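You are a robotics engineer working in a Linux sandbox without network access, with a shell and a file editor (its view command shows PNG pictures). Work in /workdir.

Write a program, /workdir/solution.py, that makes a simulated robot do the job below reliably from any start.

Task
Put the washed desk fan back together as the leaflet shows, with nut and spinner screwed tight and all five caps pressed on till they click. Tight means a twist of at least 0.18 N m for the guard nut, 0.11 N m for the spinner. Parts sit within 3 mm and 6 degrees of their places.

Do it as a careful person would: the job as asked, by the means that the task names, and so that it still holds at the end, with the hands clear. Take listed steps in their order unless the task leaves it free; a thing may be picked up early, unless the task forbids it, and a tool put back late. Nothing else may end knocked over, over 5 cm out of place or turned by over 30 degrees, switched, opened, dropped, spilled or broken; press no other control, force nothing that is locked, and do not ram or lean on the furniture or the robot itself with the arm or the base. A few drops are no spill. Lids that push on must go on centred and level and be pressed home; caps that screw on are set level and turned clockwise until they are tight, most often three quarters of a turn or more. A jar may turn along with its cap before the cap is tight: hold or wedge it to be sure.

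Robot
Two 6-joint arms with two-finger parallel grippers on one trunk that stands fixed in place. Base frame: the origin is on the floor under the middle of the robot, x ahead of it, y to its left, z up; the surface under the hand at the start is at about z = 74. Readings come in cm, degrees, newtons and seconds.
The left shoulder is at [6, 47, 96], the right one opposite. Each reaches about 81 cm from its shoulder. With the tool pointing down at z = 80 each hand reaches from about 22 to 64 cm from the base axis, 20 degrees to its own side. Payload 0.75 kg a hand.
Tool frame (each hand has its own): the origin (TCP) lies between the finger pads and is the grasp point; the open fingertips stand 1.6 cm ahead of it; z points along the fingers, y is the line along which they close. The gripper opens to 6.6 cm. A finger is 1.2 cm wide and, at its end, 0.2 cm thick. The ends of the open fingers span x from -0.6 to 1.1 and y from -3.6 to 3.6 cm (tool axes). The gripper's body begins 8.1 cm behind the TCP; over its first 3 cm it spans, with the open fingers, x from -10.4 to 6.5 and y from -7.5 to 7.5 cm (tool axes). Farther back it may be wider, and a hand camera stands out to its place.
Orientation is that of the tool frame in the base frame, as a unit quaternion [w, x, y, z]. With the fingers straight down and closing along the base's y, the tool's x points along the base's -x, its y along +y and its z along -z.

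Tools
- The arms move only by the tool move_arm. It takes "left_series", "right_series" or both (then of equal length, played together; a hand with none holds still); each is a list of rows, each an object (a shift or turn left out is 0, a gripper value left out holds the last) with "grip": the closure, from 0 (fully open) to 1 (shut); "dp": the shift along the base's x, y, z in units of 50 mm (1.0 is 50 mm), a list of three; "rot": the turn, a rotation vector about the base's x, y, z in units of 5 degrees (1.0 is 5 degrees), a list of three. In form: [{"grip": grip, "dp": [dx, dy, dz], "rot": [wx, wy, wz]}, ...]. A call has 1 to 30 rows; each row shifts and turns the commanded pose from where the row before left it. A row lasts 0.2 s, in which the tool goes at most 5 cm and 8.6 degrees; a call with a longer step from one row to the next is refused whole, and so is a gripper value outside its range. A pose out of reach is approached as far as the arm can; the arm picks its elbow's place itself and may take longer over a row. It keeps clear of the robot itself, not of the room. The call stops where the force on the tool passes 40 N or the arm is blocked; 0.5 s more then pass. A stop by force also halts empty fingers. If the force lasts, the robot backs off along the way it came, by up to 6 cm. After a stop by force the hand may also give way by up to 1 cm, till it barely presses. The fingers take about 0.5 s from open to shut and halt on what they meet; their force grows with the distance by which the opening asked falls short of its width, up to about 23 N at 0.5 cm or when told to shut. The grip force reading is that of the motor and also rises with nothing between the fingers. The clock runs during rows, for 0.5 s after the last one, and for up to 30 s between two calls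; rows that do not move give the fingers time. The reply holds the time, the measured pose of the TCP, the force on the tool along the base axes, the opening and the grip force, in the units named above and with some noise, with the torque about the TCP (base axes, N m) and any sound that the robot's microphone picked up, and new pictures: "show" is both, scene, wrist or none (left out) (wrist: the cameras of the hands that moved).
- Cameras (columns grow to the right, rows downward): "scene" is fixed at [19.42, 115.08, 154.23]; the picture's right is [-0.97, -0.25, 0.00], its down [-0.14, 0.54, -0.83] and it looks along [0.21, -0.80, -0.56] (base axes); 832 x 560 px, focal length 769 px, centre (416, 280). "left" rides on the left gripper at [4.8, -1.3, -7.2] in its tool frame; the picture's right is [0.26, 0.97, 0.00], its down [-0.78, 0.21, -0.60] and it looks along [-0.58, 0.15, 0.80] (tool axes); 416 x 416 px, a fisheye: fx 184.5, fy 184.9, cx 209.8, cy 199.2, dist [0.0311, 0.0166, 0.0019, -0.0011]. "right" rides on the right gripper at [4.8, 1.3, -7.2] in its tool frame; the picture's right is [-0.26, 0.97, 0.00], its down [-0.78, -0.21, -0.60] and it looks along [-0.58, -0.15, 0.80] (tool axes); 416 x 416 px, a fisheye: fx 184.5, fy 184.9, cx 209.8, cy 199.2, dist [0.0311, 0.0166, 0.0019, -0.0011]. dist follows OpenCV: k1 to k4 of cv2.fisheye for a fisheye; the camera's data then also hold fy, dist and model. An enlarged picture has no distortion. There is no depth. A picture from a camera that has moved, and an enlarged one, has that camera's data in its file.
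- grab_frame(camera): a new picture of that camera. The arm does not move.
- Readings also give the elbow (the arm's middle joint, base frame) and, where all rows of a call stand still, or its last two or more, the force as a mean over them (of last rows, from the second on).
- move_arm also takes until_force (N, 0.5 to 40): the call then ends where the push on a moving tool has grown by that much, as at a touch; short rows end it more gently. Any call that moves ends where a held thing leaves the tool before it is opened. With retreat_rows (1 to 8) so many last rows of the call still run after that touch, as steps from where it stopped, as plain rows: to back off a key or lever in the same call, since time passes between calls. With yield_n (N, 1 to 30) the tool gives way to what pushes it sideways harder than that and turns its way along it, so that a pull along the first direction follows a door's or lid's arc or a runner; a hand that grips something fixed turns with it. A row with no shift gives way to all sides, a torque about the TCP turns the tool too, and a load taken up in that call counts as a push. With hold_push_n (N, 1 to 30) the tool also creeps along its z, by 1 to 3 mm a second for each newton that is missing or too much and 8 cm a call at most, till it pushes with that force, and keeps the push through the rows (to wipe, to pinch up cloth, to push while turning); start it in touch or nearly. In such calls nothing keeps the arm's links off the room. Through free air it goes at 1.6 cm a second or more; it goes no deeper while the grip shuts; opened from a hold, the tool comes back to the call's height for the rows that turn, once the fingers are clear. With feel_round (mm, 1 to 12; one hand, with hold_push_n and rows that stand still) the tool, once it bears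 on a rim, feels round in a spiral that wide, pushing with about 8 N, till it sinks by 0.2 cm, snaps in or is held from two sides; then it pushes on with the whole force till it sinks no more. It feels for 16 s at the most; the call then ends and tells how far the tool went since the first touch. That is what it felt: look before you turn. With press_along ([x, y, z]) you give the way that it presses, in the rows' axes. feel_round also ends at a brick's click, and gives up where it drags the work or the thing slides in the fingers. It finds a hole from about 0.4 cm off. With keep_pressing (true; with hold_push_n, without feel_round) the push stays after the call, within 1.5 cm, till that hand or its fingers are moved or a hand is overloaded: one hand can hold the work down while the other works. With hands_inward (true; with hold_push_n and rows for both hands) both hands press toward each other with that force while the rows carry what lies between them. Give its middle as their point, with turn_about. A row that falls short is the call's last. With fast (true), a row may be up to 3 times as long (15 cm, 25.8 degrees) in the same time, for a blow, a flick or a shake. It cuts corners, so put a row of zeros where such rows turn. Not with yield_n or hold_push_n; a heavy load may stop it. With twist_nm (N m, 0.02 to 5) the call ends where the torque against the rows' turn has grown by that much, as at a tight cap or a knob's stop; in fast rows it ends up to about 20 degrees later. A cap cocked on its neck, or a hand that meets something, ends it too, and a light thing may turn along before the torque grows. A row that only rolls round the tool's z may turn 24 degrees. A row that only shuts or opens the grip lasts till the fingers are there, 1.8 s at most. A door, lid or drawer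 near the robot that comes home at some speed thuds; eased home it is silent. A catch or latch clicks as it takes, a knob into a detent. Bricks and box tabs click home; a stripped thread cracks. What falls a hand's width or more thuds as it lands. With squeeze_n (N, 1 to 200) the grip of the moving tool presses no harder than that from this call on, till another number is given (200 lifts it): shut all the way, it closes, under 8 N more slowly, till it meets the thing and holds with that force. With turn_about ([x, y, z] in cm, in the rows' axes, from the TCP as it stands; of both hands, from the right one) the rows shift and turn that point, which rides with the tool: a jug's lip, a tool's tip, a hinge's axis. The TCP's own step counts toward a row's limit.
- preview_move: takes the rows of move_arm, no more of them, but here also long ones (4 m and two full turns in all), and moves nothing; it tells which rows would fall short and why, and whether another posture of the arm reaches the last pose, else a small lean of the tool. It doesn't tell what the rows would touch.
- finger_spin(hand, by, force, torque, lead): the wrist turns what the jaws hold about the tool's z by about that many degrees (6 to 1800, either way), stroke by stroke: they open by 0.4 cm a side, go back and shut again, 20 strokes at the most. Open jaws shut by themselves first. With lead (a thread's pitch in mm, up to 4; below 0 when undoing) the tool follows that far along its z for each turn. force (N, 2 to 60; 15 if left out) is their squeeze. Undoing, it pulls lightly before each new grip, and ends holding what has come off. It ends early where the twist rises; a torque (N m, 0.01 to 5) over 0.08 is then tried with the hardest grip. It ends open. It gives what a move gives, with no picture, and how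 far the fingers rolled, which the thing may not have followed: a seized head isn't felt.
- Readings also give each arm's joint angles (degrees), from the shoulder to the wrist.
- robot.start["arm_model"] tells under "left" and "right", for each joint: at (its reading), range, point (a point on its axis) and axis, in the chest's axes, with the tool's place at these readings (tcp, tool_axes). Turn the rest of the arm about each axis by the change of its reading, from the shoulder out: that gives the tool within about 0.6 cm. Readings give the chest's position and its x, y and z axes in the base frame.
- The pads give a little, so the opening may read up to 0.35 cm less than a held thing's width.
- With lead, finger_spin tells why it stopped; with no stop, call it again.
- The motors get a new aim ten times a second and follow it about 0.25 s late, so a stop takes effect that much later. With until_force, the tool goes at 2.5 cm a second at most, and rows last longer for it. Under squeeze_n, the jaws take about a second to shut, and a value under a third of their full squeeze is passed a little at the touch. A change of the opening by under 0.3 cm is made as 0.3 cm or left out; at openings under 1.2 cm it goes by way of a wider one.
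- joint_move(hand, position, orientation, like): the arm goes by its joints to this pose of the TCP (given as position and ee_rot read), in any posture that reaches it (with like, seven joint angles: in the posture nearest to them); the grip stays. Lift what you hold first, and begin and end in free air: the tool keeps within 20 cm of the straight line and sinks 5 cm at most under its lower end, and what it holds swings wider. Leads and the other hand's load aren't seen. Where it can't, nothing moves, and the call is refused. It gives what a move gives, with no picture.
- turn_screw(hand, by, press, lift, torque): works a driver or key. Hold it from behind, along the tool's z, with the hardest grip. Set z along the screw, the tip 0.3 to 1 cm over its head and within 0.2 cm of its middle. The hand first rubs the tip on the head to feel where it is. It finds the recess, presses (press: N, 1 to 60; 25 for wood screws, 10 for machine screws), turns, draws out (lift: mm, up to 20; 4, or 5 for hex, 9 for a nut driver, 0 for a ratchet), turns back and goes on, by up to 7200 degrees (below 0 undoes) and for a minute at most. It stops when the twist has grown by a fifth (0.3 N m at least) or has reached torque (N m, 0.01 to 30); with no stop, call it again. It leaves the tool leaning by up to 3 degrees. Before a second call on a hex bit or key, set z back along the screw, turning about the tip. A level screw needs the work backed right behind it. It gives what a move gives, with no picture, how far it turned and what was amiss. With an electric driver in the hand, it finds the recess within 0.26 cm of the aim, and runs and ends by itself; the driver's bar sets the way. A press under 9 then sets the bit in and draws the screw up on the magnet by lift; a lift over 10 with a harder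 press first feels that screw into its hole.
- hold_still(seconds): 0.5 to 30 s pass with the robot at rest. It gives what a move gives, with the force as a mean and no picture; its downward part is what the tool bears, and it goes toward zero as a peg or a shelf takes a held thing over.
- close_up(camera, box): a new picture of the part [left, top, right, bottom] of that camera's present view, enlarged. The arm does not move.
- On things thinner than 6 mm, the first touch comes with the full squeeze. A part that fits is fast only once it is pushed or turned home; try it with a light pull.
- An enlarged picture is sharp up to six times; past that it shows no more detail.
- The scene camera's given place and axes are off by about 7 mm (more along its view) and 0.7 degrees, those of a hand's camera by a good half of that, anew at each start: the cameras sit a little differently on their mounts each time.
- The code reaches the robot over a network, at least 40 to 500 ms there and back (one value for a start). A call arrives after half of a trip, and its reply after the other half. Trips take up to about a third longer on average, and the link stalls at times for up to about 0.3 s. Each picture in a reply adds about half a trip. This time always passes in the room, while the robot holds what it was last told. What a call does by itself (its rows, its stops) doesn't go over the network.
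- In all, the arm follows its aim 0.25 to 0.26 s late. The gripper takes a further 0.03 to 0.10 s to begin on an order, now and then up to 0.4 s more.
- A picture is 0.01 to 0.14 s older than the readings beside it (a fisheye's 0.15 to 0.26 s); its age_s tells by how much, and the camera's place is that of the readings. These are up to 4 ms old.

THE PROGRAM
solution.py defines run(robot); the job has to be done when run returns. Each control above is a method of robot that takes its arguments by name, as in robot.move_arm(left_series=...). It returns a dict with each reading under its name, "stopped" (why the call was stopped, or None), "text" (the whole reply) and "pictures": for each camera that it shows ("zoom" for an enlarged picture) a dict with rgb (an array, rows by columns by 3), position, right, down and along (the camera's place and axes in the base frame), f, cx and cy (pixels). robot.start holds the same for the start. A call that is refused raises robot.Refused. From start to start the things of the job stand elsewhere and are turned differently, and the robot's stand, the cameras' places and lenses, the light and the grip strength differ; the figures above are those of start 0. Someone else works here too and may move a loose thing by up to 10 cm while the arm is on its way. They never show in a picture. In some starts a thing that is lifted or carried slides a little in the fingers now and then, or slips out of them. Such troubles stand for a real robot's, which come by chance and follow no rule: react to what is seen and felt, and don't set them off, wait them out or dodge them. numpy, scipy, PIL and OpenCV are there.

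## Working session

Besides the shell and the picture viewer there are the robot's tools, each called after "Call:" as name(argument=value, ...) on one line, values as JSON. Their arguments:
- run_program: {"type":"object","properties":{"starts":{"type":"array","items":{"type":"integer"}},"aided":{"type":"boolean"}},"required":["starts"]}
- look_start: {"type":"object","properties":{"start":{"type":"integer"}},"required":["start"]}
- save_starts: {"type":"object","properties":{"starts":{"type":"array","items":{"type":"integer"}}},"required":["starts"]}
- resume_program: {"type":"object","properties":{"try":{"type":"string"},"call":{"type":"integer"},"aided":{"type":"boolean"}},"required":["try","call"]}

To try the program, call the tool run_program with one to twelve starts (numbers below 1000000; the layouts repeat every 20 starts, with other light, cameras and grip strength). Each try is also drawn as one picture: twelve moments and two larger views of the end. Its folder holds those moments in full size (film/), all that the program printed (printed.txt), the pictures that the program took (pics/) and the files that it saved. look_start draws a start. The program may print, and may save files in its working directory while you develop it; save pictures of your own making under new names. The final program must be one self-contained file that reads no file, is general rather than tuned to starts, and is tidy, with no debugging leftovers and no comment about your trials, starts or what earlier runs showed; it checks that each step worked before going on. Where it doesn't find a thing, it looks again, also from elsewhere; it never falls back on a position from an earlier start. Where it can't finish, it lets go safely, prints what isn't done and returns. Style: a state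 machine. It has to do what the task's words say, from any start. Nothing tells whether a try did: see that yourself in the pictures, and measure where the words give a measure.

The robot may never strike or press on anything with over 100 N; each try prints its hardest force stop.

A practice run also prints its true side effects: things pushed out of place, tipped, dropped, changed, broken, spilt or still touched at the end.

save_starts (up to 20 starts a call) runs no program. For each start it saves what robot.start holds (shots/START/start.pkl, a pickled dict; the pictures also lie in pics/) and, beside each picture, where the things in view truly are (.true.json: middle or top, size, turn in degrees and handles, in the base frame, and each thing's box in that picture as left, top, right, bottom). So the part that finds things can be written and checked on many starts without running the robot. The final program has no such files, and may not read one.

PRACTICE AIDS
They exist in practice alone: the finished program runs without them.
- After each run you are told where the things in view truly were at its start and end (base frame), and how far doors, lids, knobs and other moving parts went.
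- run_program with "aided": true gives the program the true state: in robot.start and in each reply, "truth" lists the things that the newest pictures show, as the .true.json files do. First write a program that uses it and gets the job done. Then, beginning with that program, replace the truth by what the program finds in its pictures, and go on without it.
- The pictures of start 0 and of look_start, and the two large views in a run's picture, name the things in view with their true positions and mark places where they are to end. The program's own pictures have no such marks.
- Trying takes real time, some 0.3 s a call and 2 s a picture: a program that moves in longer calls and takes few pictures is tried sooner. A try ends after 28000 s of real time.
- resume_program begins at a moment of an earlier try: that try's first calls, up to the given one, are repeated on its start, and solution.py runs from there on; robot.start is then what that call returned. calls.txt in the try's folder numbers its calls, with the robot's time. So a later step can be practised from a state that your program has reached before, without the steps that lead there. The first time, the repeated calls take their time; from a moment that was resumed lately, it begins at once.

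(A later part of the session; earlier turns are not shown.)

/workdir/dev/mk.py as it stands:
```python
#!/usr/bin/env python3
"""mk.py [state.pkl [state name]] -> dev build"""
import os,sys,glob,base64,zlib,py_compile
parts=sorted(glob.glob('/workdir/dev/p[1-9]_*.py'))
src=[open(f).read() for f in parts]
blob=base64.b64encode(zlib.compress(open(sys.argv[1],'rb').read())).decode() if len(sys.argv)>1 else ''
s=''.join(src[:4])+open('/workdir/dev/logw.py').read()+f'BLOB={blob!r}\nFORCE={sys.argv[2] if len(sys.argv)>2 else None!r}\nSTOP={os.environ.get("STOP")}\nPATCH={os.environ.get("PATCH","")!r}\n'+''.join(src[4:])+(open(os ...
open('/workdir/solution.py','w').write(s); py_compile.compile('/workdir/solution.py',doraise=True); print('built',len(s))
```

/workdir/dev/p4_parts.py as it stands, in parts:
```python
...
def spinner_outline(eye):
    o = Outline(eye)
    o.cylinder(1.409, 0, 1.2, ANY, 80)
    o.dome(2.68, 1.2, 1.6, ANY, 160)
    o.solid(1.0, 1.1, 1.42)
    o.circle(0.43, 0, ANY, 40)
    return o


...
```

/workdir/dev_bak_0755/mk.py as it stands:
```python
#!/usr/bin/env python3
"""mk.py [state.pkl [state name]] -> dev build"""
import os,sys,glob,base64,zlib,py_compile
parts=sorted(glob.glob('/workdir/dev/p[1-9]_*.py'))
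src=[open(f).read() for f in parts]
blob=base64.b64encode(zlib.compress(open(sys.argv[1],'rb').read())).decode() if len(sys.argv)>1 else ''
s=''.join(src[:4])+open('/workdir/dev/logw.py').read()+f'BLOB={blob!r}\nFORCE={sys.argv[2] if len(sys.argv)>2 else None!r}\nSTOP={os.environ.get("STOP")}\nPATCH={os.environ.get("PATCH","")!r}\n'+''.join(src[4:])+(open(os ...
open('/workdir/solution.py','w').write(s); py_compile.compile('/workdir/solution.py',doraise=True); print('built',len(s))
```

```bash
cd /workdir/dev; sed -i 's/o.circle(0.43, 0, ANY, 40)/o.circle(0.515, 0, ANY, 40)/' p4_parts.py; awk -F'[][]' '$2>=446 && $2<=660' ../runs/029_start6/notes.txt | grep -v "  fit\|settle" | cut -c1-220 | head -60
```

```text
[446] confirm 0.93 [ 35.21 -27.49  75.4 ] 54.28 True
[446]    truth spinner [35.3, -26.9, 75.8] 34.0 126 [73.7, 77.8]
[446] === state set_upright 13 t 920.6
[446]    plan spinner lean 12.0 strain [0.95 0.95] stretch [40.76 40.76] [array([15., 47., 57.]), array([15., 47., 57.])] gaps [0.6 0.6]
[446]    plan spinner lean 66.0 strain [1743.43  265.03] stretch [32.38 40.82] [array([80., 62., 16.]), array([-68.,  74., 155.])] gaps [-2.88 -0.96]
[446]    plan spinner lean 54.0 strain [19.83 16.44] stretch [31.55 30.9 ] [array([-96.,  51.,  40.]), array([-100.,   50.,  162.])] gaps [-0.03  0.42]
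[446]    plan spinner lean 120.0 strain [1.18 2.16] stretch [34.57 40.8 ] [array([ 11.,  34., -72.]), array([37., 54., 50.])] gaps [1.54 1.27]
[453]    grip spinner 2.66 32.5
[456] === state put_back 13 t 955.3
[463] === state inspect 13 t 974.2
[470]    truth fan motor [34.6, -3.7, 82.0] -123.0 0 [74.0, 90.0]
[470] === state find 13 t 986.0
[485] confirm 0.71 [ 53.17 -20.95  73.8 ] 49.6 False
[490] confirm 0.71 [ 53.17 -20.95  73.8 ] 49.6 False
[497] confirm 0.67 [18.76 10.89 74.36] 144.88 False
[504] confirm 0.67 [18.76 10.89 74.36] 144.88 False
[511] confirm 0.83 [ 35.65 -20.99  75.51] 84.5 True
[511]    truth spinner [35.4, -20.1, 75.8] -138.0 85 [73.9, 77.7]
[511] === state set_upright 13 t 1084.1
[511]    plan spinner lean 12.0 strain [0.95 0.95] stretch [40.76 40.76] [array([15., 47., 57.]), array([15., 47., 57.])] gaps [0.6 0.6]
[511]    plan spinner lean 48.0 strain [15.45 10.83] stretch [32.07 34.86] [array([-94.,  51.,  38.]), array([  76.,   50., -148.])] gaps [-0.01  0.42]
[521]    ! move_arm stopped in row 4 (right hand): the force on the tool passed its limit at 41 N (the readings are from after the stop); the commanded pose is now the measured one []
[521] Trouble the right arm stopped in row 4 (right hand): the force on the tool passed its limit at 41 N (the readings are from after the stop); the commanded pose is now the measured one
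[522]    truth fan motor [34.6, -3.7, 82.0] -123.0 0 [74.0, 90.0]
[522]    truth spinner [36.8, -19.1, 75.8] -142.0 86 [73.9, 77.6]
[522] === state recover 13 t 1117.6
[525] === state inspect 13 t 1122.3
[532]    truth fan motor [34.6, -3.7, 82.0] -123.0 0 [74.0, 90.0]
[532] === state find 13 t 1132.9
[547] confirm 0.79 [ 54.83 -32.45  73.02] 48.88 False
[552] confirm 0.79 [ 54.83 -32.45  73.02] 48.88 False
[557] confirm 0.83 [ 37.17 -19.92  75.67] 84.16 True
[557]    truth spinner [36.8, -19.2, 75.8] -143.0 85 [73.9, 77.7]
[557] === state set_upright 13 t 1202.8
[557]    plan spinner lean 12.0 strain [0.95 0.95] stretch [40.76 40.76] [array([15., 47., 57.]), array([15., 47., 57.])] gaps [0.6 0.6]
[557]    plan spinner lean 60.0 strain [24.64 50.13] stretch [42.96 31.04] [array([41., 59., 48.]), array([-102.,   57.,  167.])] gaps [0.37 0.23]
[557]    plan spinner lean 54.0 strain [19.83 16.44] stretch [31.55 30.9 ] [array([-96.,  51.,  40.]), array([-100.,   50.,  162.])] gaps [-0.03  0.42]
[557]    plan spinner lean 96.0 strain [3.14 5.12] stretch [36.09 34.01] [array([-4., 22., 98.]), array([  19.,   21., -109.])] gaps [0.84 0.87]
[565]    grip spinner 2.66 33.1
[568] === state put_back 13 t 1246.4
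[575] === state inspect 13 t 1269.5
[582]    truth fan motor [34.6, -3.7, 82.0] -123.0 0 [74.0, 90.0]
[582] === state find 13 t 1281.6
[597] confirm 0.71 [ 55.19 -33.01  74.06] 50.94 False
[602] confirm 0.71 [ 55.19 -33.01  74.06] 50.94 False
[607] confirm 0.65 [ 55.79 -20.84  73.98] 48.06 False
[612] confirm 0.65 [ 55.79 -20.84  73.98] 48.06 False
[617] confirm 0.76 [ 33.96 -20.18  75.76] 84.18 True
[617]    truth spinner [34.6, -20.5, 75.8] 44.0 85 [73.9, 77.7]
[617] === state set_upright 13 t 1375.0
[617]    plan spinner lean 12.0 strain [0.95 0.95] stretch [40.76 40.76] [array([15., 47., 57.]), array([15., 47., 57.])] gaps [0.6 0.6]
[617]    plan spinner lean 42.0 strain [5.86 5.78] stretch [44.98 34.8 ] [array([  39.,   73., -122.]), array([71., 45., 37.])] gaps [0.72 0.45]
[624]    grip spinner 2.66 33.6
[627] === state put_back 13 t 1402.5
[634] === state inspect 13 t 1423.2
[642]    truth fan motor [34.6, -3.7, 82.0] -123.0 0 [74.0, 90.0]
[642] === state find 13 t 1436.2
[657] confirm 0.95 [ 35.35 -20.87  74.39] 0.53 True
[657]    truth spinner [35.4, -20.7, 75.2] -129.0 0 [74.4, 76.0]
[657] RESULT spinner 0.49 from 407 take 6
```

```bash
cd /workdir/dev; cat p3_arm.py
```

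```text
# ---------------------------------------------------------------- arms

JOINTS = [0, 1, 3, 4, 5, 6]


class Trouble(Exception):
    """A step did not go as planned."""


class NotFound(Trouble):
    def __init__(self, part):
        super().__init__(f"the {part.name} is not to be found")


class OutOfReach(Trouble):
    def __init__(self, part):
        super().__init__(f"the {part.name} is out of reach")


def quaternion_pose(position, wxyz):
    return Pose(Rotation.from_quat(np.roll(wxyz, -1)).as_matrix(), position)


def camera_pose(picture):
    axes = np.array([picture["right"], picture["down"], picture["along"]]).T
    return Pose(Rotation.from_matrix(axes).as_matrix(), picture["position"])


class Chain:
    """The joints of one arm. Angles are in degrees."""

    def __init__(self, model, chest):
        self.rest = np.array(model["at"])[JOINTS]
        self.limits = np.array(model["range"])[JOINTS].T
        self.points = chest(np.array(model["point"])[JOINTS])
        self.axes = unit(np.array(model["axis"])[JOINTS] @ chest.R.T)
        self.tool = chest @ Pose(Rotation.from_matrix(np.array(model["tool_axes"]).T).as_matrix(), model["tcp"])
        self.shoulder = self.points[1]
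        self.hand_length = norm(self.tool.p - self.points[4])

    def links(self, q):
        """The tool's pose, and how it shifts (cm) and turns (degrees) for a degree of each joint."""
        link, axes, points = Pose(), [], []
        for axis, point, angle in zip(self.axes, self.points, np.radians(q - self.rest)):
            axes.append(link.R @ axis)
            points.append(link(point))
            link = link @ Pose().turned(turn(axis * angle), point)
        tool = link @ self.tool
        return tool, np.vstack([np.radians(np.cross(axes, tool.p - points)).T, np.transpose(axes)])

    def pose(self, q):
        return self.links(q)[0]

    def solve(self, goal, start):
        """The angles near start that bring the tool to goal; a straight wrist is not rolled far for it."""
        q, weight, stay = np.array(start, float), np.array([1, 1, 1, 0.3, 0.3, 0.3]), 1e-4
        for _ in range(60):
            tool, jacobian = self.links(q)
            error = weight * np.r_[goal.p - tool.p, np.degrees(rotvec(goal.R @ tool.R.T))]
            jacobian = jacobian * weight[:, None]
            pull = np.array([0, 0, 0, stay, 0, 0])
            step = np.linalg.solve(jacobian.T @ jacobian + np.diag(pull + 1e-4), jacobian.T @ error - pull * q)
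            q = np.clip(q + step / max(1, abs(step).max() / 15), *self.limits)
            if abs(step).max() < 1e-3:
                break
        return q

    def posture(self, goal):
        """The angles for goal with the elbow up and the wrist bent forward."""
        swing = wrap(heading(self.to_wrist(goal)) - heading(self.to_wrist(self.tool)))
        q = self.solve(goal, [self.rest[0] + self.axes[0, 2] * swing, 30, 80, 0, 60, 0])
        return q if q[4] > 0 else np.r_[q[:3], wrap(q[3] + 180), -q[4], wrap(q[5] + 180)]

    def to_wrist(self, goal):
        return goal.p - self.hand_length * goal.axis - self.shoulder

    def stretch(self, goal):
        """How far from the shoulder the wrist is with the tool at goal."""
        return norm(self.to_wrist(goal))


class Link:
    """The line to the robot, with its newest readings and whether a click was heard."""

    def __init__(self, robot):
        self.robot, self.readings = robot, dict(robot.start)
        self.clicked = self.swaying = False

    def call(self, control, **arguments):
        try:
            reply = getattr(self.robot, control)(**arguments)
        except self.robot.Refused as refusal:
            raise Trouble(f"{control} was refused: {refusal}") from refusal
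        self.readings.update(reply)
        self.clicked |= any(sound in str(reply.get("heard")) for sound in ("click", "snap"))
        self.swaying = control in ("move_arm", "joint_move")
        return reply

    def rest(self):
        """Let the arm come to rest, so that a picture and the readings agree."""
        if self.swaying:
            self.call("hold_still", seconds=0.5)


class Arm:
    """One arm, steered by its true pose.

    The true joint angles are the readings plus offset. Each joint stops short of its command by a
    dead band and sags under its load; commands lead by as much, and both are learnt while moving.
    """

    GIVE = np.array([0.9, 0.22, 0.22, 1.0, 0.55, 2.0])

    def __init__(self, link, side):
        self.link, self.side = link, side
        start = link.readings
        self.chain = Chain(start["arm_model"][side], Pose(np.transpose(start["chest axes"]), start["chest position"]))
        self.aim = self.read_pose()
        self.mount = self.chain.pose(self.q).inv() @ camera_pose(start["pictures"][side])
        self.offset = np.zeros(6)
        self.sag = np.array([0, 0.4, 0.5, 0, 0, 0])
        self.band = np.array([0.13, 0.81, 0.38, 0.17, 0.15, 0.12])

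    def reading(self, name):
        return self.link.readings[f"{self.side}_{name}"]

    def read_pose(self):
        return quaternion_pose(self.reading("position"), self.reading("ee_rot"))

    @property
    def q(self):
        """The joint readings, sharpened by the finer reading of the position."""
        q = np.array(self.reading("joint angles"))[JOINTS]
        tool, jacobian = self.chain.links(q)
        shift = jacobian[:3]
        return q + shift.T @ np.linalg.solve(shift @ shift.T + 0.02 * np.eye(3), self.reading("position") - tool.p)

    @property
    def tool(self):
        return self.chain.pose(self.q + self.offset)

    @property
    def camera(self):
        return self.tool @ self.mount

    @property
    def opening(self):
        return self.reading("opening")

    def command(self, q, sense, load):
        """The pose to ask for, so that joints moving in this sense come to rest at q."""
        jacobian = self.chain.links(q)[1]
        lever = np.array([0, -np.degrees(jacobian[2, 1]) / 50 - 1.05, 0, 0, 0, 0])
        torque = np.degrees(jacobian[:3].T @ load) / 100
        return self.chain.pose(q - self.sag - 1.4 * lever + sense * (self.band + 0.7 * lever) + self.GIVE * torque)

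    def send(self, aims, grip=None, **options):
        """Play these commanded poses, one row each unless they lie too far apart."""
        rows, last = [], self.aim
        for aim in aims:
            shift, spin = (aim.p - last.p) / 5, np.degrees(rotvec(aim.R @ last.R.T)) / 5
            n = int(max(norm(shift) / 0.98, norm(spin) / 1.7)) + 1
            rows += [{"dp": (shift / n).tolist(), "rot": (spin / n).tolist()} for _ in range(n)]
            last = aim
        if grip is not None:
            rows[0]["grip"] = grip
        for first in range(0, len(rows), 30):
            reply = self.link.call("move_arm", **{f"{self.side}_series": rows[first:first + 30]}, **options)
            if "out of reach" in reply["text"]:
                reply = {**reply, "stopped": "fell short"}
            if reply["stopped"]:
                self.aim = self.read_pose()
                return reply
        self.aim = last
        return reply

    def follow(self, path, free=True, load=np.zeros(3), relax=True, **options):
        """Move the joint readings along path. In free air, learn from where they come to rest."""
        steps = np.diff([self.q, *path], axis=0)
        senses = np.clip(steps * len(path) / 0.06, -1, 1)
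        aims = [self.command(self.q, 0.8 * senses[0], load)]
        aims += [self.command(q, sense, load) for q, sense in zip(path, senses)]
        if relax:
            aims += [aims[-1], aims[-1], self.command(path[-1], 0.3 * senses[-1], load)]
        reply = self.send(aims, **options)
        if free and not reply["stopped"]:
            miss = np.clip(self.q - path[-1], -1, 1) * abs(senses[-1])
            self.sag = self.sag + 0.4 * miss
            self.band = np.clip(self.band - 0.1 * miss * senses[-1], 0.05, 1.2)
        return reply

    def line(self, goal, step=1.0):
        """Joint readings along the straight way to goal."""
        start, q = self.tool, self.q + self.offset
        shift, spin = goal.p - start.p, rotvec(goal.R @ start.R.T)
        n = int(max(norm(shift), norm(spin) * 25) / step) + 1
        path = []
        for share in np.arange(1, n + 1) / n:
            q = self.chain.solve(Pose(turn(spin * share) @ start.R, start.p + shift * share), q)
            path.append(q - self.offset)
        return path

    def glide(self, goal, step=1.0, **options):
        """Go straight to goal."""
        self.check(self.follow(self.line(goal, step), **options))

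    def travel(self, goal, pace=4.0, **options):
        """Go to goal by the shortest way of the joints, easing in and out."""
        start, end = self.q, self.chain.posture(goal) - self.offset
        n = int(max(abs(end - start) * [1.6, 1.6, 1, 1, 1, 1]) / pace) + 2
        shares = np.sin(np.arange(1, n + 1) / n * np.pi / 2) ** 2
        self.check(self.follow(start + shares[:, None] * (end - start), **options))

    def check(self, reply):
        if reply["stopped"]:
            raise Trouble(f"the {self.side} arm {reply['stopped']}")

    def synchronise(self):
        """Give the arm a commanded pose that is known, where it takes one."""
        aim = self.read_pose().shifted(UP)
        with suppress(Trouble):
            self.link.call("joint_move", hand=self.side, position=aim.p.tolist(), orientation=self.reading("ee_rot"),
                           like=self.reading("joint angles"))
            self.aim = aim


def hand_axes(azimuth, lean):
    """The hand pointing down and leaning toward azimuth, with its jaws closing level."""
    return turn_z(azimuth) @ turn(np.radians([0, -lean, 0])) @ np.diag([-1.0, 1, -1])
```

```bash
cd /workdir/dev; ./mk.py
```

```text
built 96054
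```

Call:
run_program(starts=[100,101,102,103,104,105,106,107,108,109,110,111], aided=true)

```text
start 100: the program ran to its end; ended at 2007 s after 970 calls; force stops 0; side effects: none; picture: runs/030_start100/film.png
truly, at the start (base frame, cm): fan motor middle [48.1, 12.4, 82.0], turned -92.0 degrees; rear guard middle [57.5, 32.5, 76.9], turned -90.0 degrees; fan rotor middle [40.5, 38.3, 75.8], turned -90.0 degrees; front guard middle [55.7, -14.2, 76.7], turned -82.0 degrees; guard nut middle [42.5, 26.0, 75.1], turned -90.0 degrees; spinner middle [41.0, -9.6, 75.2], turned -82.0 degrees; centre cap middle [34.7, -11.5, 75.1], turned -82.0 degrees; locking cap middle [42.0, -17.5, 75.1], turned -82.0 degrees; locking cap middle [42.8, -23.5, 75.1], turned -82.0 degrees; locking cap middle [36.1, -18.3, 75.1], turned -82.0 degrees; locking cap middle [36.9, -24.3, 75.1], turned -82.0 degrees; guard tray middle [48.5, -17.2, 74.7], turned -82.0 degrees; rotor tray middle [50.0, 35.0, 74.7], turned -90.0 degrees
truly, at the end (base frame, cm): fan motor middle [35.4, 5.5, 82.0], turned -169.0 degrees; rear guard middle [35.5, 5.5, 86.5], turned -168.0 degrees; fan rotor middle [34.8, 5.4, 87.5], turned -170.0 degrees; front guard middle [35.5, 5.4, 89.9], turned -78.0 degrees; guard nut middle [35.4, 5.5, 85.0], turned 179.0 degrees; spinner middle [35.4, 5.5, 89.7], turned -137.0 degrees; centre cap middle [35.5, 5.4, 92.0], turned -178.0 degrees; locking cap middle [40.8, 13.7, 88.8], turned 7.0 degrees; locking cap middle [30.1, -2.7, 88.8], turned -53.0 degrees; locking cap middle [27.3, 10.8, 88.8], turned 33.0 degrees; locking cap middle [43.7, 0.1, 88.8], turned 53.0 degrees; polish tin middle [40.0, -65.0, 75.6], turned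 -90.0 degrees; rotor tray middle [50.0, 35.0, 74.7], turned -90.0 degrees; steel wool box middle [49.0, -64.0, 76.0], turned -93.0 degrees; soap box middle [58.0, -64.0, 75.7], turned -86.0 degrees; guard tray middle [48.5, -17.2, 74.7], turned -82.0 degrees
truly, parts that move: brown carton left bottom flap turns from 90 (shut) to 0 (open) degrees: 0 at the start, 0 to 0 on the way, 0 at the end
The fan is together.
wall 2704 cpu 165

start 101: the program ran to its end; ended at 1839 s after 1039 calls; force stops 0; side effects: none; picture: runs/030_start101/film.png
truly, at the start (base frame, cm): fan motor middle [48.7, 4.8, 82.0], turned -97.0 degrees; rear guard middle [55.2, 28.8, 76.9], turned -89.0 degrees; fan rotor middle [38.1, 34.2, 75.8], turned -89.0 degrees; front guard middle [57.3, -19.8, 76.7], turned -92.0 degrees; guard nut middle [40.3, 21.9, 75.1], turned -89.0 degrees; spinner middle [43.6, -12.7, 75.2], turned -92.0 degrees; centre cap middle [37.1, -13.5, 75.1], turned -92.0 degrees; locking cap middle [43.3, -20.7, 75.1], turned -92.0 degrees; locking cap middle [43.0, -26.7, 75.1], turned -92.0 degrees; locking cap middle [37.3, -20.5, 75.1], turned -92.0 degrees; locking cap middle [37.0, -26.5, 75.1], turned -92.0 degrees; guard tray middle [49.7, -21.5, 74.7], turned -92.0 degrees; rotor tray middle [47.6, 31.1, 74.7], turned -89.0 degrees
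truly, at the end (base frame, cm): fan motor middle [36.2, 1.7, 82.0], turned 144.0 degrees; rear guard middle [36.2, 1.7, 86.5], turned 144.0 degrees; fan rotor middle [35.6, 1.8, 87.5], turned 174.0 degrees; front guard middle [36.2, 1.6, 89.9], turned -36.0 degrees; guard nut middle [36.2, 1.7, 85.0], turned 138.0 degrees; spinner middle [36.2, 1.7, 89.7], turned -111.0 degrees; centre cap middle [36.2, 1.6, 92.0], turned 174.0 degrees; locking cap middle [37.7, -8.0, 88.8], turned -62.0 degrees; locking cap middle [45.9, 3.1, 88.8], turned 21.0 degrees; locking cap middle [26.5, 0.2, 88.8], turned -83.0 degrees; locking cap middle [34.8, 11.4, 88.8], turned 27.0 degrees; rotor tray middle [47.6, 31.1, 74.7], turned -89.0 degrees; polish tin middle [40.0, -70.0, 75.6], turned -90.0 degrees; steel wool box middle [49.0, -69.0, 76.0], turned -93.0 degrees; guard tray middle [49.7, -21.5, 74.7], turned -92.0 degrees; soap box middle [58.0, -69.0, 75.7], turned -86.0 degrees
The fan is together.
wall 2637 cpu 171

start 102: the program ran to its end; ended at 1864 s after 1050 calls; force stops 0; side effects: none; picture: runs/030_start102/film.png
truly, at the start (base frame, cm): fan motor middle [54.9, -3.3, 82.0], turned -86.0 degrees; rear guard middle [59.4, 18.9, 76.9], turned -91.0 degrees; fan rotor middle [42.5, 25.0, 75.8], turned -91.0 degrees; front guard middle [62.4, -29.8, 76.7], turned -88.0 degrees; guard nut middle [44.3, 12.6, 75.1], turned -91.0 degrees; spinner middle [48.1, -23.8, 75.2], turned -88.0 degrees; centre cap middle [41.7, -25.1, 75.1], turned -88.0 degrees; locking cap middle [48.5, -31.8, 75.1], turned -88.0 degrees; locking cap middle [48.7, -37.8, 75.1], turned -88.0 degrees; locking cap middle [42.5, -32.1, 75.1], turned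 -88.0 degrees; locking cap middle [42.7, -38.1, 75.1], turned -88.0 degrees; guard tray middle [55.0, -32.1, 74.7], turned -88.0 degrees; rotor tray middle [51.9, 21.5, 74.7], turned -91.0 degrees
truly, at the end (base frame, cm): fan motor middle [38.4, -4.2, 82.0], turned -142.0 degrees; rear guard middle [38.4, -4.2, 86.5], turned 131.0 degrees; fan rotor middle [38.3, -3.5, 87.5], turned 102.0 degrees; front guard middle [38.4, -4.2, 89.9], turned -50.0 degrees; guard nut middle [38.4, -4.2, 85.0], turned 169.0 degrees; spinner middle [38.4, -4.2, 89.7], turned -114.0 degrees; centre cap middle [38.4, -4.2, 92.0], turned -51.0 degrees; locking cap middle [28.7, -3.5, 88.8], turned -75.0 degrees; locking cap middle [39.2, 5.6, 88.8], turned 66.0 degrees; locking cap middle [37.7, -14.0, 88.8], turned -64.0 degrees; locking cap middle [48.2, -5.0, 88.8], turned 33.0 degrees; guard tray middle [55.0, -32.1, 74.7], turned -88.0 degrees; rotor tray middle [51.9, 21.5, 74.7], turned -91.0 degrees; polish tin middle [45.0, -80.0, 75.6], turned -90.0 degrees; steel wool box middle [54.0, -79.0, 76.0], turned -93.0 degrees
Trouble: the rear guard is not where it was.
Trouble: the right arm stopped in row 6 (right hand): the held thing left the tool; the commanded pose is now the measured one.
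The fan is together.
wall 2728 cpu 202

start 103: the program ran to its end; ended at 1815 s after 961 calls; force stops 0; side effects: none; picture: runs/030_start103/film.png
truly, at the start (base frame, cm): fan motor middle [48.4, 4.6, 82.0], turned -85.0 degrees; rear guard middle [55.9, 29.3, 76.9], turned -97.0 degrees; fan rotor middle [39.8, 37.2, 75.8], turned -97.0 degrees; front guard middle [56.7, -20.4, 76.7], turned -92.0 degrees; guard nut middle [40.2, 24.7, 75.1], turned -97.0 degrees; spinner middle [42.9, -13.6, 75.2], turned -92.0 degrees; centre cap middle [36.4, -14.4, 75.1], turned -92.0 degrees; locking cap middle [42.7, -21.6, 75.1], turned -92.0 degrees; locking cap middle [42.5, -27.6, 75.1], turned -92.0 degrees; locking cap middle [36.7, -21.4, 75.1], turned -92.0 degrees; locking cap middle [36.5, -27.4, 75.1], turned -92.0 degrees; guard tray middle [49.2, -22.2, 74.7], turned -92.0 degrees
truly, at the end (base frame, cm): fan motor middle [34.4, -1.6, 82.0], turned -160.0 degrees; rear guard middle [34.4, -1.6, 86.5], turned -159.0 degrees; fan rotor middle [33.7, -1.5, 87.5], turned 172.0 degrees; front guard middle [34.3, -1.7, 89.9], turned -69.0 degrees; guard nut middle [34.4, -1.6, 85.0], turned 172.0 degrees; spinner middle [34.4, -1.6, 89.7], turned -108.0 degrees; centre cap middle [34.3, -1.7, 92.0], turned 176.0 degrees; locking cap middle [30.3, -10.5, 88.8], turned -68.0 degrees; locking cap middle [43.3, -5.6, 88.8], turned -52.0 degrees; locking cap middle [25.4, 2.4, 88.8], turned -76.0 degrees; locking cap middle [38.4, 7.3, 88.8], turned 42.0 degrees; rotor tray middle [48.8, 32.7, 74.7], turned -97.0 degrees; polish tin middle [40.0, -70.0, 75.6], turned -90.0 degrees; steel wool box middle [49.0, -69.0, 76.0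], turned -93.0 degrees; guard tray middle [49.1, -22.5, 74.7], turned -91.0 degrees; orange cloth middle [71.3, -52.0, 76.6], its own corners [[78.7, -55.7, 74.3], [70.4, -47.2, 74.3], [61.6, -46.5, 74.3], [71.2, -64.4, 74.3]], 28% lying open
Trouble: the locking cap is not where it was.
The fan is together.
wall 2508 cpu 174

start 104: the program ran to its end; ended at 1799 s after 937 calls; force stops 0; side effects: none; picture: runs/030_start104/film.png
truly, at the start (base frame, cm): fan motor middle [48.4, 6.6, 82.0], turned -93.0 degrees; rear guard middle [56.2, 29.2, 76.9], turned -87.0 degrees; fan rotor middle [38.9, 34.2, 75.8], turned -87.0 degrees; front guard middle [55.0, -20.0, 76.7], turned -86.0 degrees; guard nut middle [41.5, 22.0, 75.1], turned -87.0 degrees; spinner middle [40.5, -14.6, 75.2], turned -86.0 degrees; centre cap middle [34.1, -16.1, 75.1], turned -86.0 degrees; locking cap middle [41.1, -22.6, 75.1], turned -86.0 degrees; locking cap middle [41.5, -28.6, 75.1], turned -86.0 degrees; locking cap middle [35.1, -23.0, 75.1], turned -86.0 degrees; locking cap middle [35.6, -29.0, 75.1], turned -86.0 degrees; guard tray middle [47.6, -22.6, 74.7], turned -86.0 degrees; rotor tray middle [48.6, 31.3, 74.7], turned -87.0 degrees
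truly, at the end (base frame, cm): fan motor middle [34.4, -3.6, 82.0], turned 145.0 degrees; rear guard middle [34.5, -3.6, 86.5], turned -124.0 degrees; fan rotor middle [33.9, -3.3, 87.5], turned 153.0 degrees; front guard middle [34.5, -3.6, 89.9], turned -34.0 degrees; guard nut middle [34.4, -3.6, 85.0], turned 98.0 degrees; spinner middle [34.4, -3.6, 89.7], turned 151.0 degrees; centre cap middle [34.5, -3.6, 92.0], turned -119.0 degrees; locking cap middle [44.1, -1.8, 88.8], turned -8.0 degrees; locking cap middle [32.7, 6.0, 88.8], turned -150.0 degrees; rotor tray middle [48.6, 31.3, 74.7], turned -87.0 degrees; polish tin middle [40.0, -70.0, 75.6], turned -90.0 degrees; steel wool box middle [49.0, -69.0, 76.0], turned -93.0 degrees; guard tray middle [47.6, -23.2, 74.7], turned -85.0 degrees; orange cloth middle [71.3, -52.0, 76.6], its own corners [[78.7, -55.7, 74.3], [70.4, -47.3, 74.3], [61.6, -46.5, 74.3], [71.2, -64.4, 74.3]], 28% lying open
The fan is together.
wall 2520 cpu 169

start 105: the program ran to its end; ended at 1576 s after 918 calls; force stops 0; side effects: none; picture: runs/030_start105/film.png
truly, at the start (base frame, cm): fan motor middle [47.7, 0.9, 82.0], turned -96.0 degrees; rear guard middle [57.9, 23.2, 76.9], turned -90.0 degrees; fan rotor middle [41.0, 29.1, 75.8], turned -90.0 degrees; front guard middle [56.1, -25.1, 76.7], turned -89.0 degrees; guard nut middle [42.9, 16.8, 75.1], turned -90.0 degrees; spinner middle [42.1, -18.8, 75.2], turned -89.0 degrees; centre cap middle [35.6, -19.9, 75.1], turned -89.0 degrees; locking cap middle [42.2, -26.8, 75.1], turned -89.0 degrees; locking cap middle [42.2, -32.8, 75.1], turned -89.0 degrees; locking cap middle [36.2, -26.9, 75.1], turned -89.0 degrees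; locking cap middle [36.2, -32.9, 75.1], turned -89.0 degrees; guard tray middle [48.7, -27.2, 74.7], turned -89.0 degrees; rotor tray middle [50.4, 25.7, 74.7], turned -90.0 degrees
truly, at the end (base frame, cm): fan motor middle [36.1, -3.2, 82.0], turned -161.0 degrees; rear guard middle [36.1, -3.2, 86.5], turned -161.0 degrees; fan rotor middle [35.5, -3.0, 87.5], turned 160.0 degrees; front guard middle [36.1, -3.3, 89.9], turned -71.0 degrees; guard nut middle [36.1, -3.2, 85.0], turned 167.0 degrees; spinner middle [36.1, -3.2, 89.7], turned -88.0 degrees; centre cap middle [36.1, -3.3, 92.0], turned -152.0 degrees; locking cap middle [31.8, -12.0, 88.8], turned -64.0 degrees; locking cap middle [44.9, -7.6, 88.8], turned -81.0 degrees; locking cap middle [40.4, 5.6, 88.8], turned 40.0 degrees; locking cap middle [27.3, 1.1, 88.8], turned -3.0 degrees; guard tray middle [48.7, -27.2, 74.7], turned -89.0 degrees; rotor tray middle [50.4, 25.7, 74.7], turned -90.0 degrees; polish tin middle [40.0, -75.0, 75.6], turned -90.0 degrees; steel wool box middle [49.0, -74.0, 76.0], turned -93.0 degrees; orange cloth middle [71.3, -57.0, 76.6], its own corners [[78.7, -60.7, 74.3], [70.4, -52.2, 74.3], [61.6, -51.5, 74.3], [71.2, -69.4, 74.3]], 28% lying open
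The fan is together.
wall 2302 cpu 164

start 106: the program ran to its end; ended at 1579 s after 897 calls; force stops 0; side effects: none; picture: runs/030_start106/film.png
truly, at the start (base frame, cm): fan motor middle [44.9, -3.5, 82.0], turned -89.0 degrees; rear guard middle [49.5, 18.7, 76.9], turned -89.0 degrees; fan rotor middle [32.4, 24.2, 75.8], turned -89.0 degrees; front guard middle [49.4, -26.9, 76.7], turned -89.0 degrees; guard nut middle [34.6, 11.9, 75.1], turned -89.0 degrees; spinner middle [35.3, -20.6, 75.2], turned -89.0 degrees; centre cap middle [28.8, -21.6, 75.1], turned -89.0 degrees; locking cap middle [35.4, -28.6, 75.1], turned -89.0 degrees; locking cap middle [35.5, -34.6, 75.1], turned -89.0 degrees; locking cap middle [29.4, -28.6, 75.1], turned -89.0 degrees; locking cap middle [29.5, -34.6, 75.1], turned -89.0 degrees; rotor tray middle [42.0, 21.0, 74.7], turned -89.0 degrees; guard tray middle [41.9, -29.0, 74.7], turned -89.0 degrees
truly, at the end (base frame, cm): fan motor middle [35.3, -3.8, 82.0], turned -162.0 degrees; rear guard middle [35.4, -3.7, 86.5], turned -72.0 degrees; fan rotor middle [34.8, -3.4, 87.5], turned 151.0 degrees; front guard middle [35.4, -3.8, 89.9], turned -72.0 degrees; guard nut middle [35.3, -3.8, 85.0], turned -107.0 degrees; spinner middle [35.3, -3.8, 89.7], turned -82.0 degrees; centre cap middle [35.4, -3.8, 92.0], turned -36.0 degrees; locking cap middle [44.1, -8.1, 88.9], turned -104.0 degrees; locking cap middle [26.6, 0.7, 88.8], turned -31.0 degrees; locking cap middle [39.8, 5.1, 88.8], turned 30.0 degrees; locking cap middle [30.9, -12.5, 88.8], turned 12.0 degrees; guard tray middle [41.9, -29.0, 74.7], turned -89.0 degrees; rotor tray middle [42.0, 21.0, 74.7],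 turned -89.0 degrees; orange cloth middle [66.3, -62.0, 76.6], its own corners [[73.7, -65.7, 74.3], [65.4, -57.2, 74.3], [56.6, -56.5, 74.3], [66.2, -74.4, 74.3]], 28% lying open; steel wool box middle [44.0, -79.0, 76.0], turned -93.0 degrees; polish tin middle [35.0, -80.0, 75.6], turned -90.0 degrees
The fan is together.
wall 2349 cpu 170

start 107: the program ran to its end; ended at 2101 s after 968 calls; force stops 0; side effects: none; picture: runs/030_start107/film.png
truly, at the start (base frame, cm): fan motor middle [47.3, 10.2, 82.0], turned -104.0 degrees; rear guard middle [57.1, 33.3, 76.9], turned -86.0 degrees; fan rotor middle [39.7, 38.0, 75.8], turned -86.0 degrees; front guard middle [55.3, -14.4, 76.7], turned -92.0 degrees; guard nut middle [42.5, 25.9, 75.1], turned -86.0 degrees; spinner middle [41.5, -7.4, 75.2], turned -92.0 degrees; centre cap middle [35.0, -8.3, 75.1], turned -92.0 degrees; locking cap middle [41.3, -15.4, 75.1], turned -92.0 degrees; locking cap middle [41.1, -21.4, 75.1], turned -92.0 degrees; locking cap middle [35.3, -15.3, 75.1], turned -92.0 degrees; locking cap middle [35.1, -21.3, 75.1], turned -92.0 degrees; guard tray middle [47.8, -16.1, 74.7], turned -92.0 degrees; rotor tray middle [49.4, 35.3, 74.7], turned -86.0 degrees
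truly, at the end (base frame, cm): fan motor middle [35.6, 6.0, 82.0], turned -145.0 degrees; rear guard middle [35.6, 6.0, 86.5], turned -145.0 degrees; fan rotor middle [35.2, 5.5, 87.5], turned -129.0 degrees; front guard middle [35.6, 5.9, 89.9], turned -55.0 degrees; guard nut middle [35.6, 6.0, 85.0], turned -153.0 degrees; spinner middle [35.6, 6.0, 89.7], turned -112.0 degrees; centre cap middle [35.6, 5.9, 92.0], turned -159.0 degrees; locking cap middle [37.4, 15.6, 88.8], turned 13.0 degrees; locking cap middle [33.8, -3.7, 88.8], turned -71.0 degrees; locking cap middle [26.0, 7.7, 88.8], turned -26.0 degrees; locking cap middle [45.2, 4.2, 88.8], turned 68.0 degrees; polish tin middle [40.0, -65.0, 75.6], turned -90.0 degrees; rotor tray middle [49.4, 35.3, 74.7], turned -86.0 degrees; steel wool box middle [49.0, -64.0, 76.0], turned -93.0 degrees; soap box middle [58.0, -64.0, 75.7], turned -86.0 degrees; orange cloth middle [71.3, -47.0, 76.6], its own corners [[78.7, -50.7, 74.3], [70.4, -42.3, 74.3], [61.6, -41.5, 74.3], [71.2, -59.4, 74.3]], 28% lying open
truly, parts that move: brown carton left bottom flap turns from 90 (shut) to 0 (open) degrees: 0 at the start, 0 to 0 on the way, 0 at the end
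The fan is together.
wall 2871 cpu 180

start 108: the program ran to its end; ended at 1764 s after 946 calls; force stops 0; side effects: none; picture: runs/030_start108/film.png
truly, at the start (base frame, cm): fan motor middle [43.2, 2.3, 82.0], turned -91.0 degrees; rear guard middle [51.3, 24.5, 76.9], turned -92.0 degrees; fan rotor middle [34.5, 30.9, 75.8], turned -92.0 degrees; front guard middle [51.3, -22.7, 76.7], turned -88.0 degrees; guard nut middle [36.1, 18.5, 75.1], turned -92.0 degrees; spinner middle [37.1, -16.7, 75.2], turned -88.0 degrees; centre cap middle [30.6, -18.0, 75.1], turned -88.0 degrees; locking cap middle [37.4, -24.7, 75.1], turned -88.0 degrees; locking cap middle [37.6, -30.7, 75.1], turned -88.0 degrees; locking cap middle [31.4, -25.0, 75.1], turned -88.0 degrees; locking cap middle [31.6, -31.0, 75.1], turned -88.0 degrees; rotor tray middle [43.8, 27.2, 74.7], turned -92.0 degrees; guard tray middle [43.9, -25.0, 74.7], turned -88.0 degrees
truly, at the end (base frame, cm): fan motor middle [32.5, -3.2, 82.0], turned 174.0 degrees; rear guard middle [32.6, -3.2, 86.5], turned 174.0 degrees; fan rotor middle [31.9, -3.2, 87.5], turned -180.0 degrees; front guard middle [32.5, -3.3, 89.9], turned -96.0 degrees; guard nut middle [32.5, -3.2, 85.0], turned 142.0 degrees; centre cap middle [32.5, -3.3, 92.0], turned -169.0 degrees; locking cap middle [38.7, -10.9, 88.8], turned -22.0 degrees; locking cap middle [40.2, 2.9, 88.8], turned 32.0 degrees; locking cap middle [26.4, 4.4, 88.8], turned 22.0 degrees; rotor tray middle [43.8, 27.2, 74.7], turned -92.0 degrees; guard tray middle [43.9, -25.0, 74.7], turned -88.0 degrees; steel wool box middle [44.0, -74.0, 76.0], turned -93.0 degrees; polish tin middle [35.0, -75.0, 75.6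], turned -90.0 degrees; orange cloth middle [66.3, -57.0, 76.6], its own corners [[73.7, -60.7, 74.3], [65.4, -52.2, 74.3], [56.6, -51.5, 74.3], [66.2, -69.4, 74.3]], 28% lying open; soap box middle [53.0, -74.0, 75.7], turned -86.0 degrees
Trouble: the rotor is not where it was.
The fan is together.
wall 2514 cpu 176

start 109: the program ran to its end; ended at 1776 s after 996 calls; force stops 0; side effects: none; picture: runs/030_start109/film.png
truly, at the start (base frame, cm): fan motor middle [47.3, -3.4, 82.0], turned -84.0 degrees; rear guard middle [55.0, 19.0, 76.9], turned -90.0 degrees; fan rotor middle [38.0, 24.8, 75.8], turned -90.0 degrees; front guard middle [55.3, -30.9, 76.7], turned -93.0 degrees; guard nut middle [40.1, 12.4, 75.1], turned -90.0 degrees; spinner middle [41.7, -23.7, 75.2], turned -93.0 degrees; centre cap middle [35.1, -24.3, 75.1], turned -93.0 degrees; locking cap middle [41.2, -31.7, 75.1], turned -93.0 degrees; locking cap middle [40.9, -37.7, 75.1], turned -93.0 degrees; locking cap middle [35.2, -31.3, 75.1], turned -93.0 degrees; locking cap middle [34.9, -37.3, 75.1], turned -93.0 degrees; guard tray middle [47.7, -32.5, 74.7], turned -93.0 degrees; rotor tray middle [47.5, 21.5, 74.7], turned -90.0 degrees
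truly, at the end (base frame, cm): fan motor middle [35.0, -3.0, 82.0], turned -103.0 degrees; rear guard middle [35.0, -3.0, 86.5], turned 168.0 degrees; fan rotor middle [34.4, -2.9, 87.5], turned 169.0 degrees; front guard middle [34.9, -3.0, 89.9], turned -12.0 degrees; guard nut middle [35.0, -3.0, 85.0], turned -156.0 degrees; spinner middle [35.0, -3.0, 89.7], turned -117.0 degrees; centre cap middle [34.9, -3.0, 92.0], turned -44.0 degrees; locking cap middle [43.2, 2.4, 88.8], turned 42.0 degrees; locking cap middle [29.7, 5.3, 88.8], turned 62.0 degrees; locking cap middle [26.8, -8.3, 88.8], turned -60.0 degrees; locking cap middle [40.4, -11.2, 88.8], turned 26.0 degrees; guard tray middle [47.7, -32.5, 74.7], turned -93.0 degrees; rotor tray middle [47.5, 21.5, 74.7], turned -90.0 degrees; polish tin middle [40.0, -80.0, 75.6], turned -90.0 degrees; steel wool box middle [49.0, -79.0, 76.0], turned -93.0 degrees; orange cloth middle [71.3, -62.0, 76.6], its own corners [[78.7, -65.7, 74.3], [70.4, -57.3, 74.3], [61.6, -56.5, 74.3], [71.2, -74.4, 74.3]], 28% lying open
Trouble: the rear guard is not where it was.
Trouble: the locking cap does not click.
The fan is together.
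wall 2499 cpu 190

start 110: the program ran to its end; ended at 1926 s after 943 calls; force stops 0; side effects: none; picture: runs/030_start110/film.png
truly, at the start (base frame, cm): fan motor middle [43.7, 7.0, 82.0], turned -95.0 degrees; rear guard middle [51.9, 29.4, 76.9], turned -87.0 degrees; fan rotor middle [34.7, 34.5, 75.8], turned -87.0 degrees; front guard middle [51.5, -21.1, 76.7], turned -93.0 degrees; guard nut middle [37.2, 22.3, 75.1], turned -87.0 degrees; spinner middle [37.8, -14.0, 75.2], turned -93.0 degrees; centre cap middle [31.3, -14.7, 75.1], turned -93.0 degrees; locking cap middle [37.4, -22.0, 75.1], turned -93.0 degrees; locking cap middle [37.2, -28.0, 75.1], turned -93.0 degrees; locking cap middle [31.4, -21.7, 75.1], turned -93.0 degrees; locking cap middle [31.2, -27.7, 75.1], turned -93.0 degrees; rotor tray middle [44.3, 31.6, 74.7], turned -87.0 degrees; guard tray middle [43.9, -22.8, 74.7], turned -93.0 degrees
truly, at the end (base frame, cm): fan motor middle [29.4, -2.1, 82.0], turned 171.0 degrees; rear guard middle [29.5, -2.2, 86.5], turned 171.0 degrees; fan rotor middle [29.0, -2.6, 87.5], turned -133.0 degrees; front guard middle [29.5, -2.2, 89.9], turned -99.0 degrees; guard nut middle [29.4, -2.1, 85.0], turned 165.0 degrees; spinner middle [29.4, -2.1, 89.7], turned -147.0 degrees; centre cap middle [29.5, -2.2, 92.0], turned -141.0 degrees; locking cap middle [35.2, -10.1, 88.8], turned -43.0 degrees; locking cap middle [37.4, 3.6, 88.8], turned 27.0 degrees; locking cap middle [21.6, -7.9, 88.8], turned -66.0 degrees; locking cap middle [23.7, 5.8, 88.8], turned 34.0 degrees; rotor tray middle [44.3, 31.6, 74.7], turned -87.0 degrees; steel wool box middle [44.0, -69.0, 76.0], turned -93.0 degrees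; polish tin middle [35.0, -70.0, 75.6], turned -90.0 degrees; guard tray middle [43.8, -23.3, 74.7], turned -91.0 degrees; soap box middle [53.0, -69.0, 75.7], turned -86.0 degrees
The fan is together.
wall 2688 cpu 179

start 111: the program ran to its end; ended at 2046 s after 1000 calls; force stops 0; side effects: none; picture: runs/030_start111/film.png
truly, at the start (base frame, cm): fan motor middle [54.8, 0.1, 82.0], turned -90.0 degrees; rear guard middle [59.6, 24.9, 76.9], turned -91.0 degrees; fan rotor middle [42.7, 31.0, 75.8], turned -91.0 degrees; front guard middle [62.3, -25.9, 76.7], turned -93.0 degrees; guard nut middle [44.5, 18.6, 75.1], turned -91.0 degrees; spinner middle [48.7, -18.7, 75.2], turned -93.0 degrees; centre cap middle [42.2, -19.3, 75.1], turned -93.0 degrees; locking cap middle [48.2, -26.6, 75.1], turned -93.0 degrees; locking cap middle [47.9, -32.6, 75.1], turned -93.0 degrees; locking cap middle [42.3, -26.3, 75.1], turned -93.0 degrees; locking cap middle [41.9, -32.3, 75.1], turned -93.0 degrees; guard tray middle [54.7, -27.5, 74.7], turned -93.0 degrees
truly, at the end (base frame, cm): fan motor middle [39.8, -5.2, 82.0], turned 139.0 degrees; rear guard middle [39.8, -5.2, 86.5], turned 139.0 degrees; fan rotor middle [39.9, -4.5, 87.5], turned 89.0 degrees; front guard middle [39.7, -5.2, 89.9], turned -41.0 degrees; guard nut middle [39.8, -5.2, 85.0], turned 32.0 degrees; spinner middle [39.8, -5.2, 89.7], turned -147.0 degrees; centre cap middle [39.7, -5.2, 92.0], turned -154.0 degrees; locking cap middle [49.6, -4.5, 88.8], turned 9.0 degrees; locking cap middle [40.5, -15.0, 88.8], turned -65.0 degrees; locking cap middle [30.0, -5.9, 88.8], turned -70.0 degrees; rotor tray middle [52.1, 27.5, 74.7], turned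 -91.0 degrees; guard tray middle [54.7, -27.5, 74.7], turned -93.0 degrees; polish tin middle [45.0, -75.0, 75.6], turned -90.0 degrees; steel wool box middle [54.0, -74.0, 76.0], turned -93.0 degrees
The fan is together.
wall 2738 cpu 165
```

View /workdir/runs/030_start106/film.png

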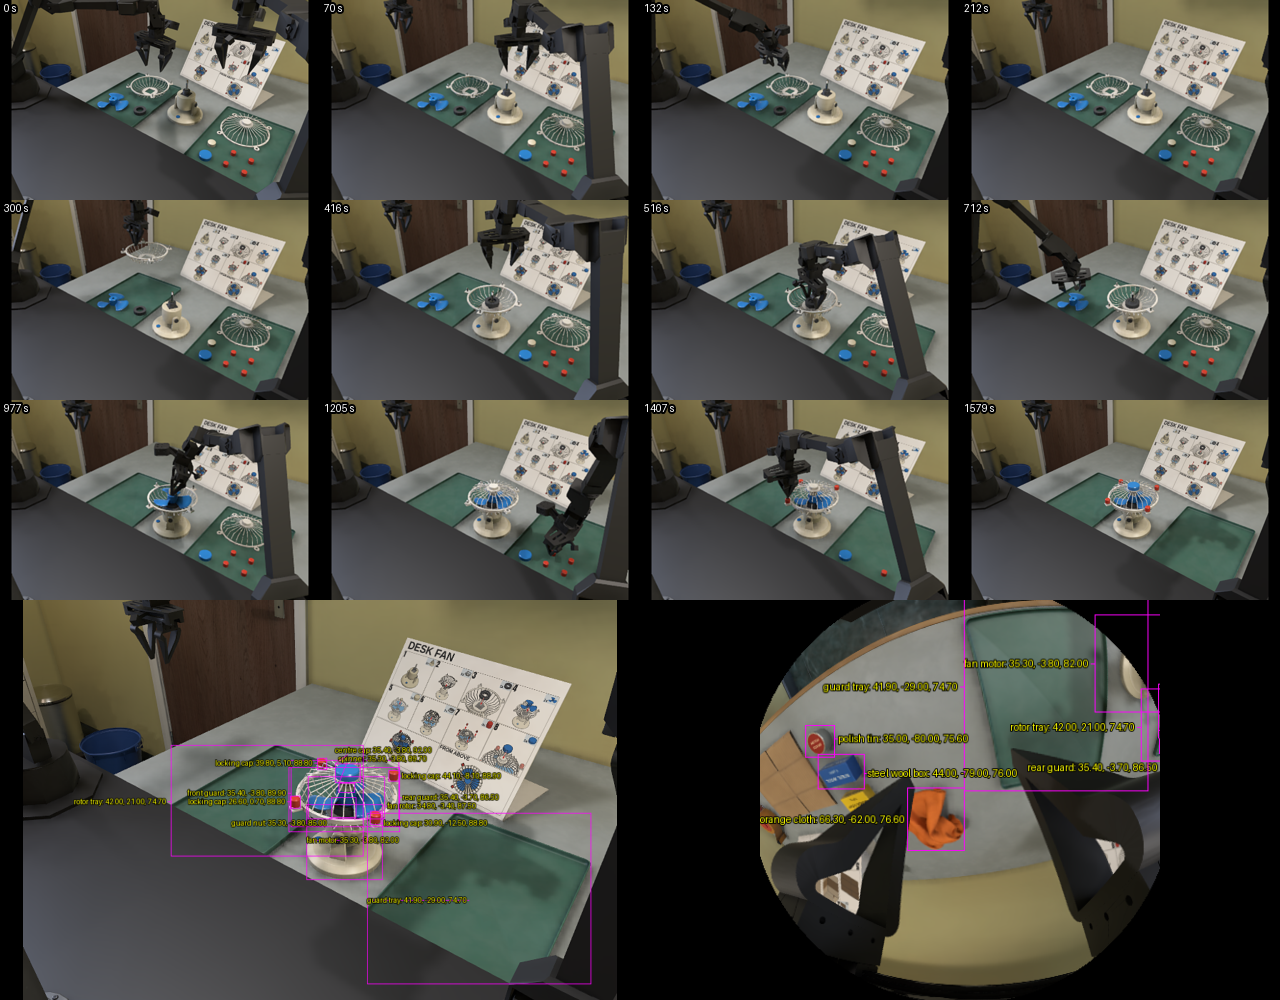

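```bash
cd /workdir/dev; cp -r /workdir/dev /workdir/dev_bak_030; grep -n "Trouble\|press \|click\|snap" ../runs/030_start109/notes.txt | cut -c1-200 | head -70
```

```text
96:[119] Trouble the rear guard is not where it was
696:[725] === state press 5 t 1367.7
700:[731] press 4 [-0.08 -0.11  0.02] [0.5, 1.7, 1.5] 0.0
703:[732] press 8 [-0.11 -0.09 -0.07] [4.1, 4.4, 6.4] 0.0
706:[733]    ! move_arm None ['heard: snap']
707:[733] press 12 [-0.06 -0.05 -0.13] [3.2, 4.9, 9.7] 0.0
710:[734] press 16 [-0.07 -0.03 -0.16] [7.2, 8.6, 14.1] 0.0
758:[786] === state press 6 t 1460.4
763:[793] press 4 [ 0.18 -0.09  0.03] [-4.0, -6.9, -0.4] 0.0
767:[794] press 8 [ 0.26 -0.15 -0.08] [4.2, 9.3, 8.7] 0.0
771:[795] press 12 [ 0.29 -0.13 -0.11] [1.6, 4.1, 13.3] 0.0
775:[796] press 16 [ 0.31 -0.16 -0.14] [-2.4, 0.6, 12.8] 0.0
779:[797] press 20 [ 0.3  -0.2  -0.15] [-2.4, 0.9, 18.9] 0.0
783:[798] press 24 [ 0.34 -0.21 -0.16] [-1.1, 3.5, 22.5] 0.0
787:[799] press 28 [ 0.32 -0.26 -0.16] [-4.9, 0.5, 24.8] 0.0
791:[802] Trouble the locking cap does not click
804:[815] === state press 6 t 1508.3
807:[820] press 4 [ 0.06 -0.2   0.02] [3.4, 6.9, 3.3] 0.0
811:[821] press 8 [ 0.11 -0.29 -0.1 ] [-3.1, -3.8, 5.2] 0.0
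815:[822]    ! move_arm None ['heard: snap']
816:[822] press 12 [ 0.07 -0.23 -0.15] [1.0, 3.3, 11.1] 0.0
820:[823] press 16 [ 0.08 -0.24 -0.16] [3.3, 8.8, 16.3] 0.0
868:[868] === state press 7 t 1584.3
871:[873] press 4 [ 0.1  -0.11  0.01] [-2.0, -3.1, -0.6] 0.0
876:[874] press 8 [ 0.19 -0.13 -0.07] [0.4, 3.2, 6.7] 0.0
881:[875] press 12 [ 0.17 -0.2  -0.12] [-1.7, -2.2, 8.1] 0.0
886:[876]    ! move_arm None ['heard: snap']
887:[876] press 16 [ 0.11 -0.15 -0.15] [-1.4, 2.6, 15.1] 0.0
940:[922] === state press 8 t 1665.4
946:[930] press 4 [-0.1   0.07  0.01] [-1.3, -2.7, 2.7] 0.0
952:[931] press 8 [-0.15  0.11 -0.01] [0.0, -1.7, 7.5] 0.0
958:[932]    ! move_arm None ['heard: snap']
959:[932] press 12 [-0.15  0.04 -0.12] [1.1, -0.6, 10.2] 0.0
965:[933] press 16 [-0.12  0.04 -0.14] [7.4, 3.8, 17.9] 0.0
1012:[980] === state press 9 t 1749.3
1017:[987] press 4 [-0.02 -0.08 -0.02] [4.3, 7.9, 6.3] 0.0
1020:[988]    ! move_arm None ['heard: snap']
1021:[988] press 8 [-0.02 -0.11 -0.14] [1.2, 2.6, 7.6] 0.0
1024:[989] press 12 [-0.02 -0.1  -0.15] [-2.3, -4.4, 10.8] 0.0
1027:[990] press 16 [-0.02 -0.1  -0.16] [0.2, 0.8, 18.3] 0.0
```

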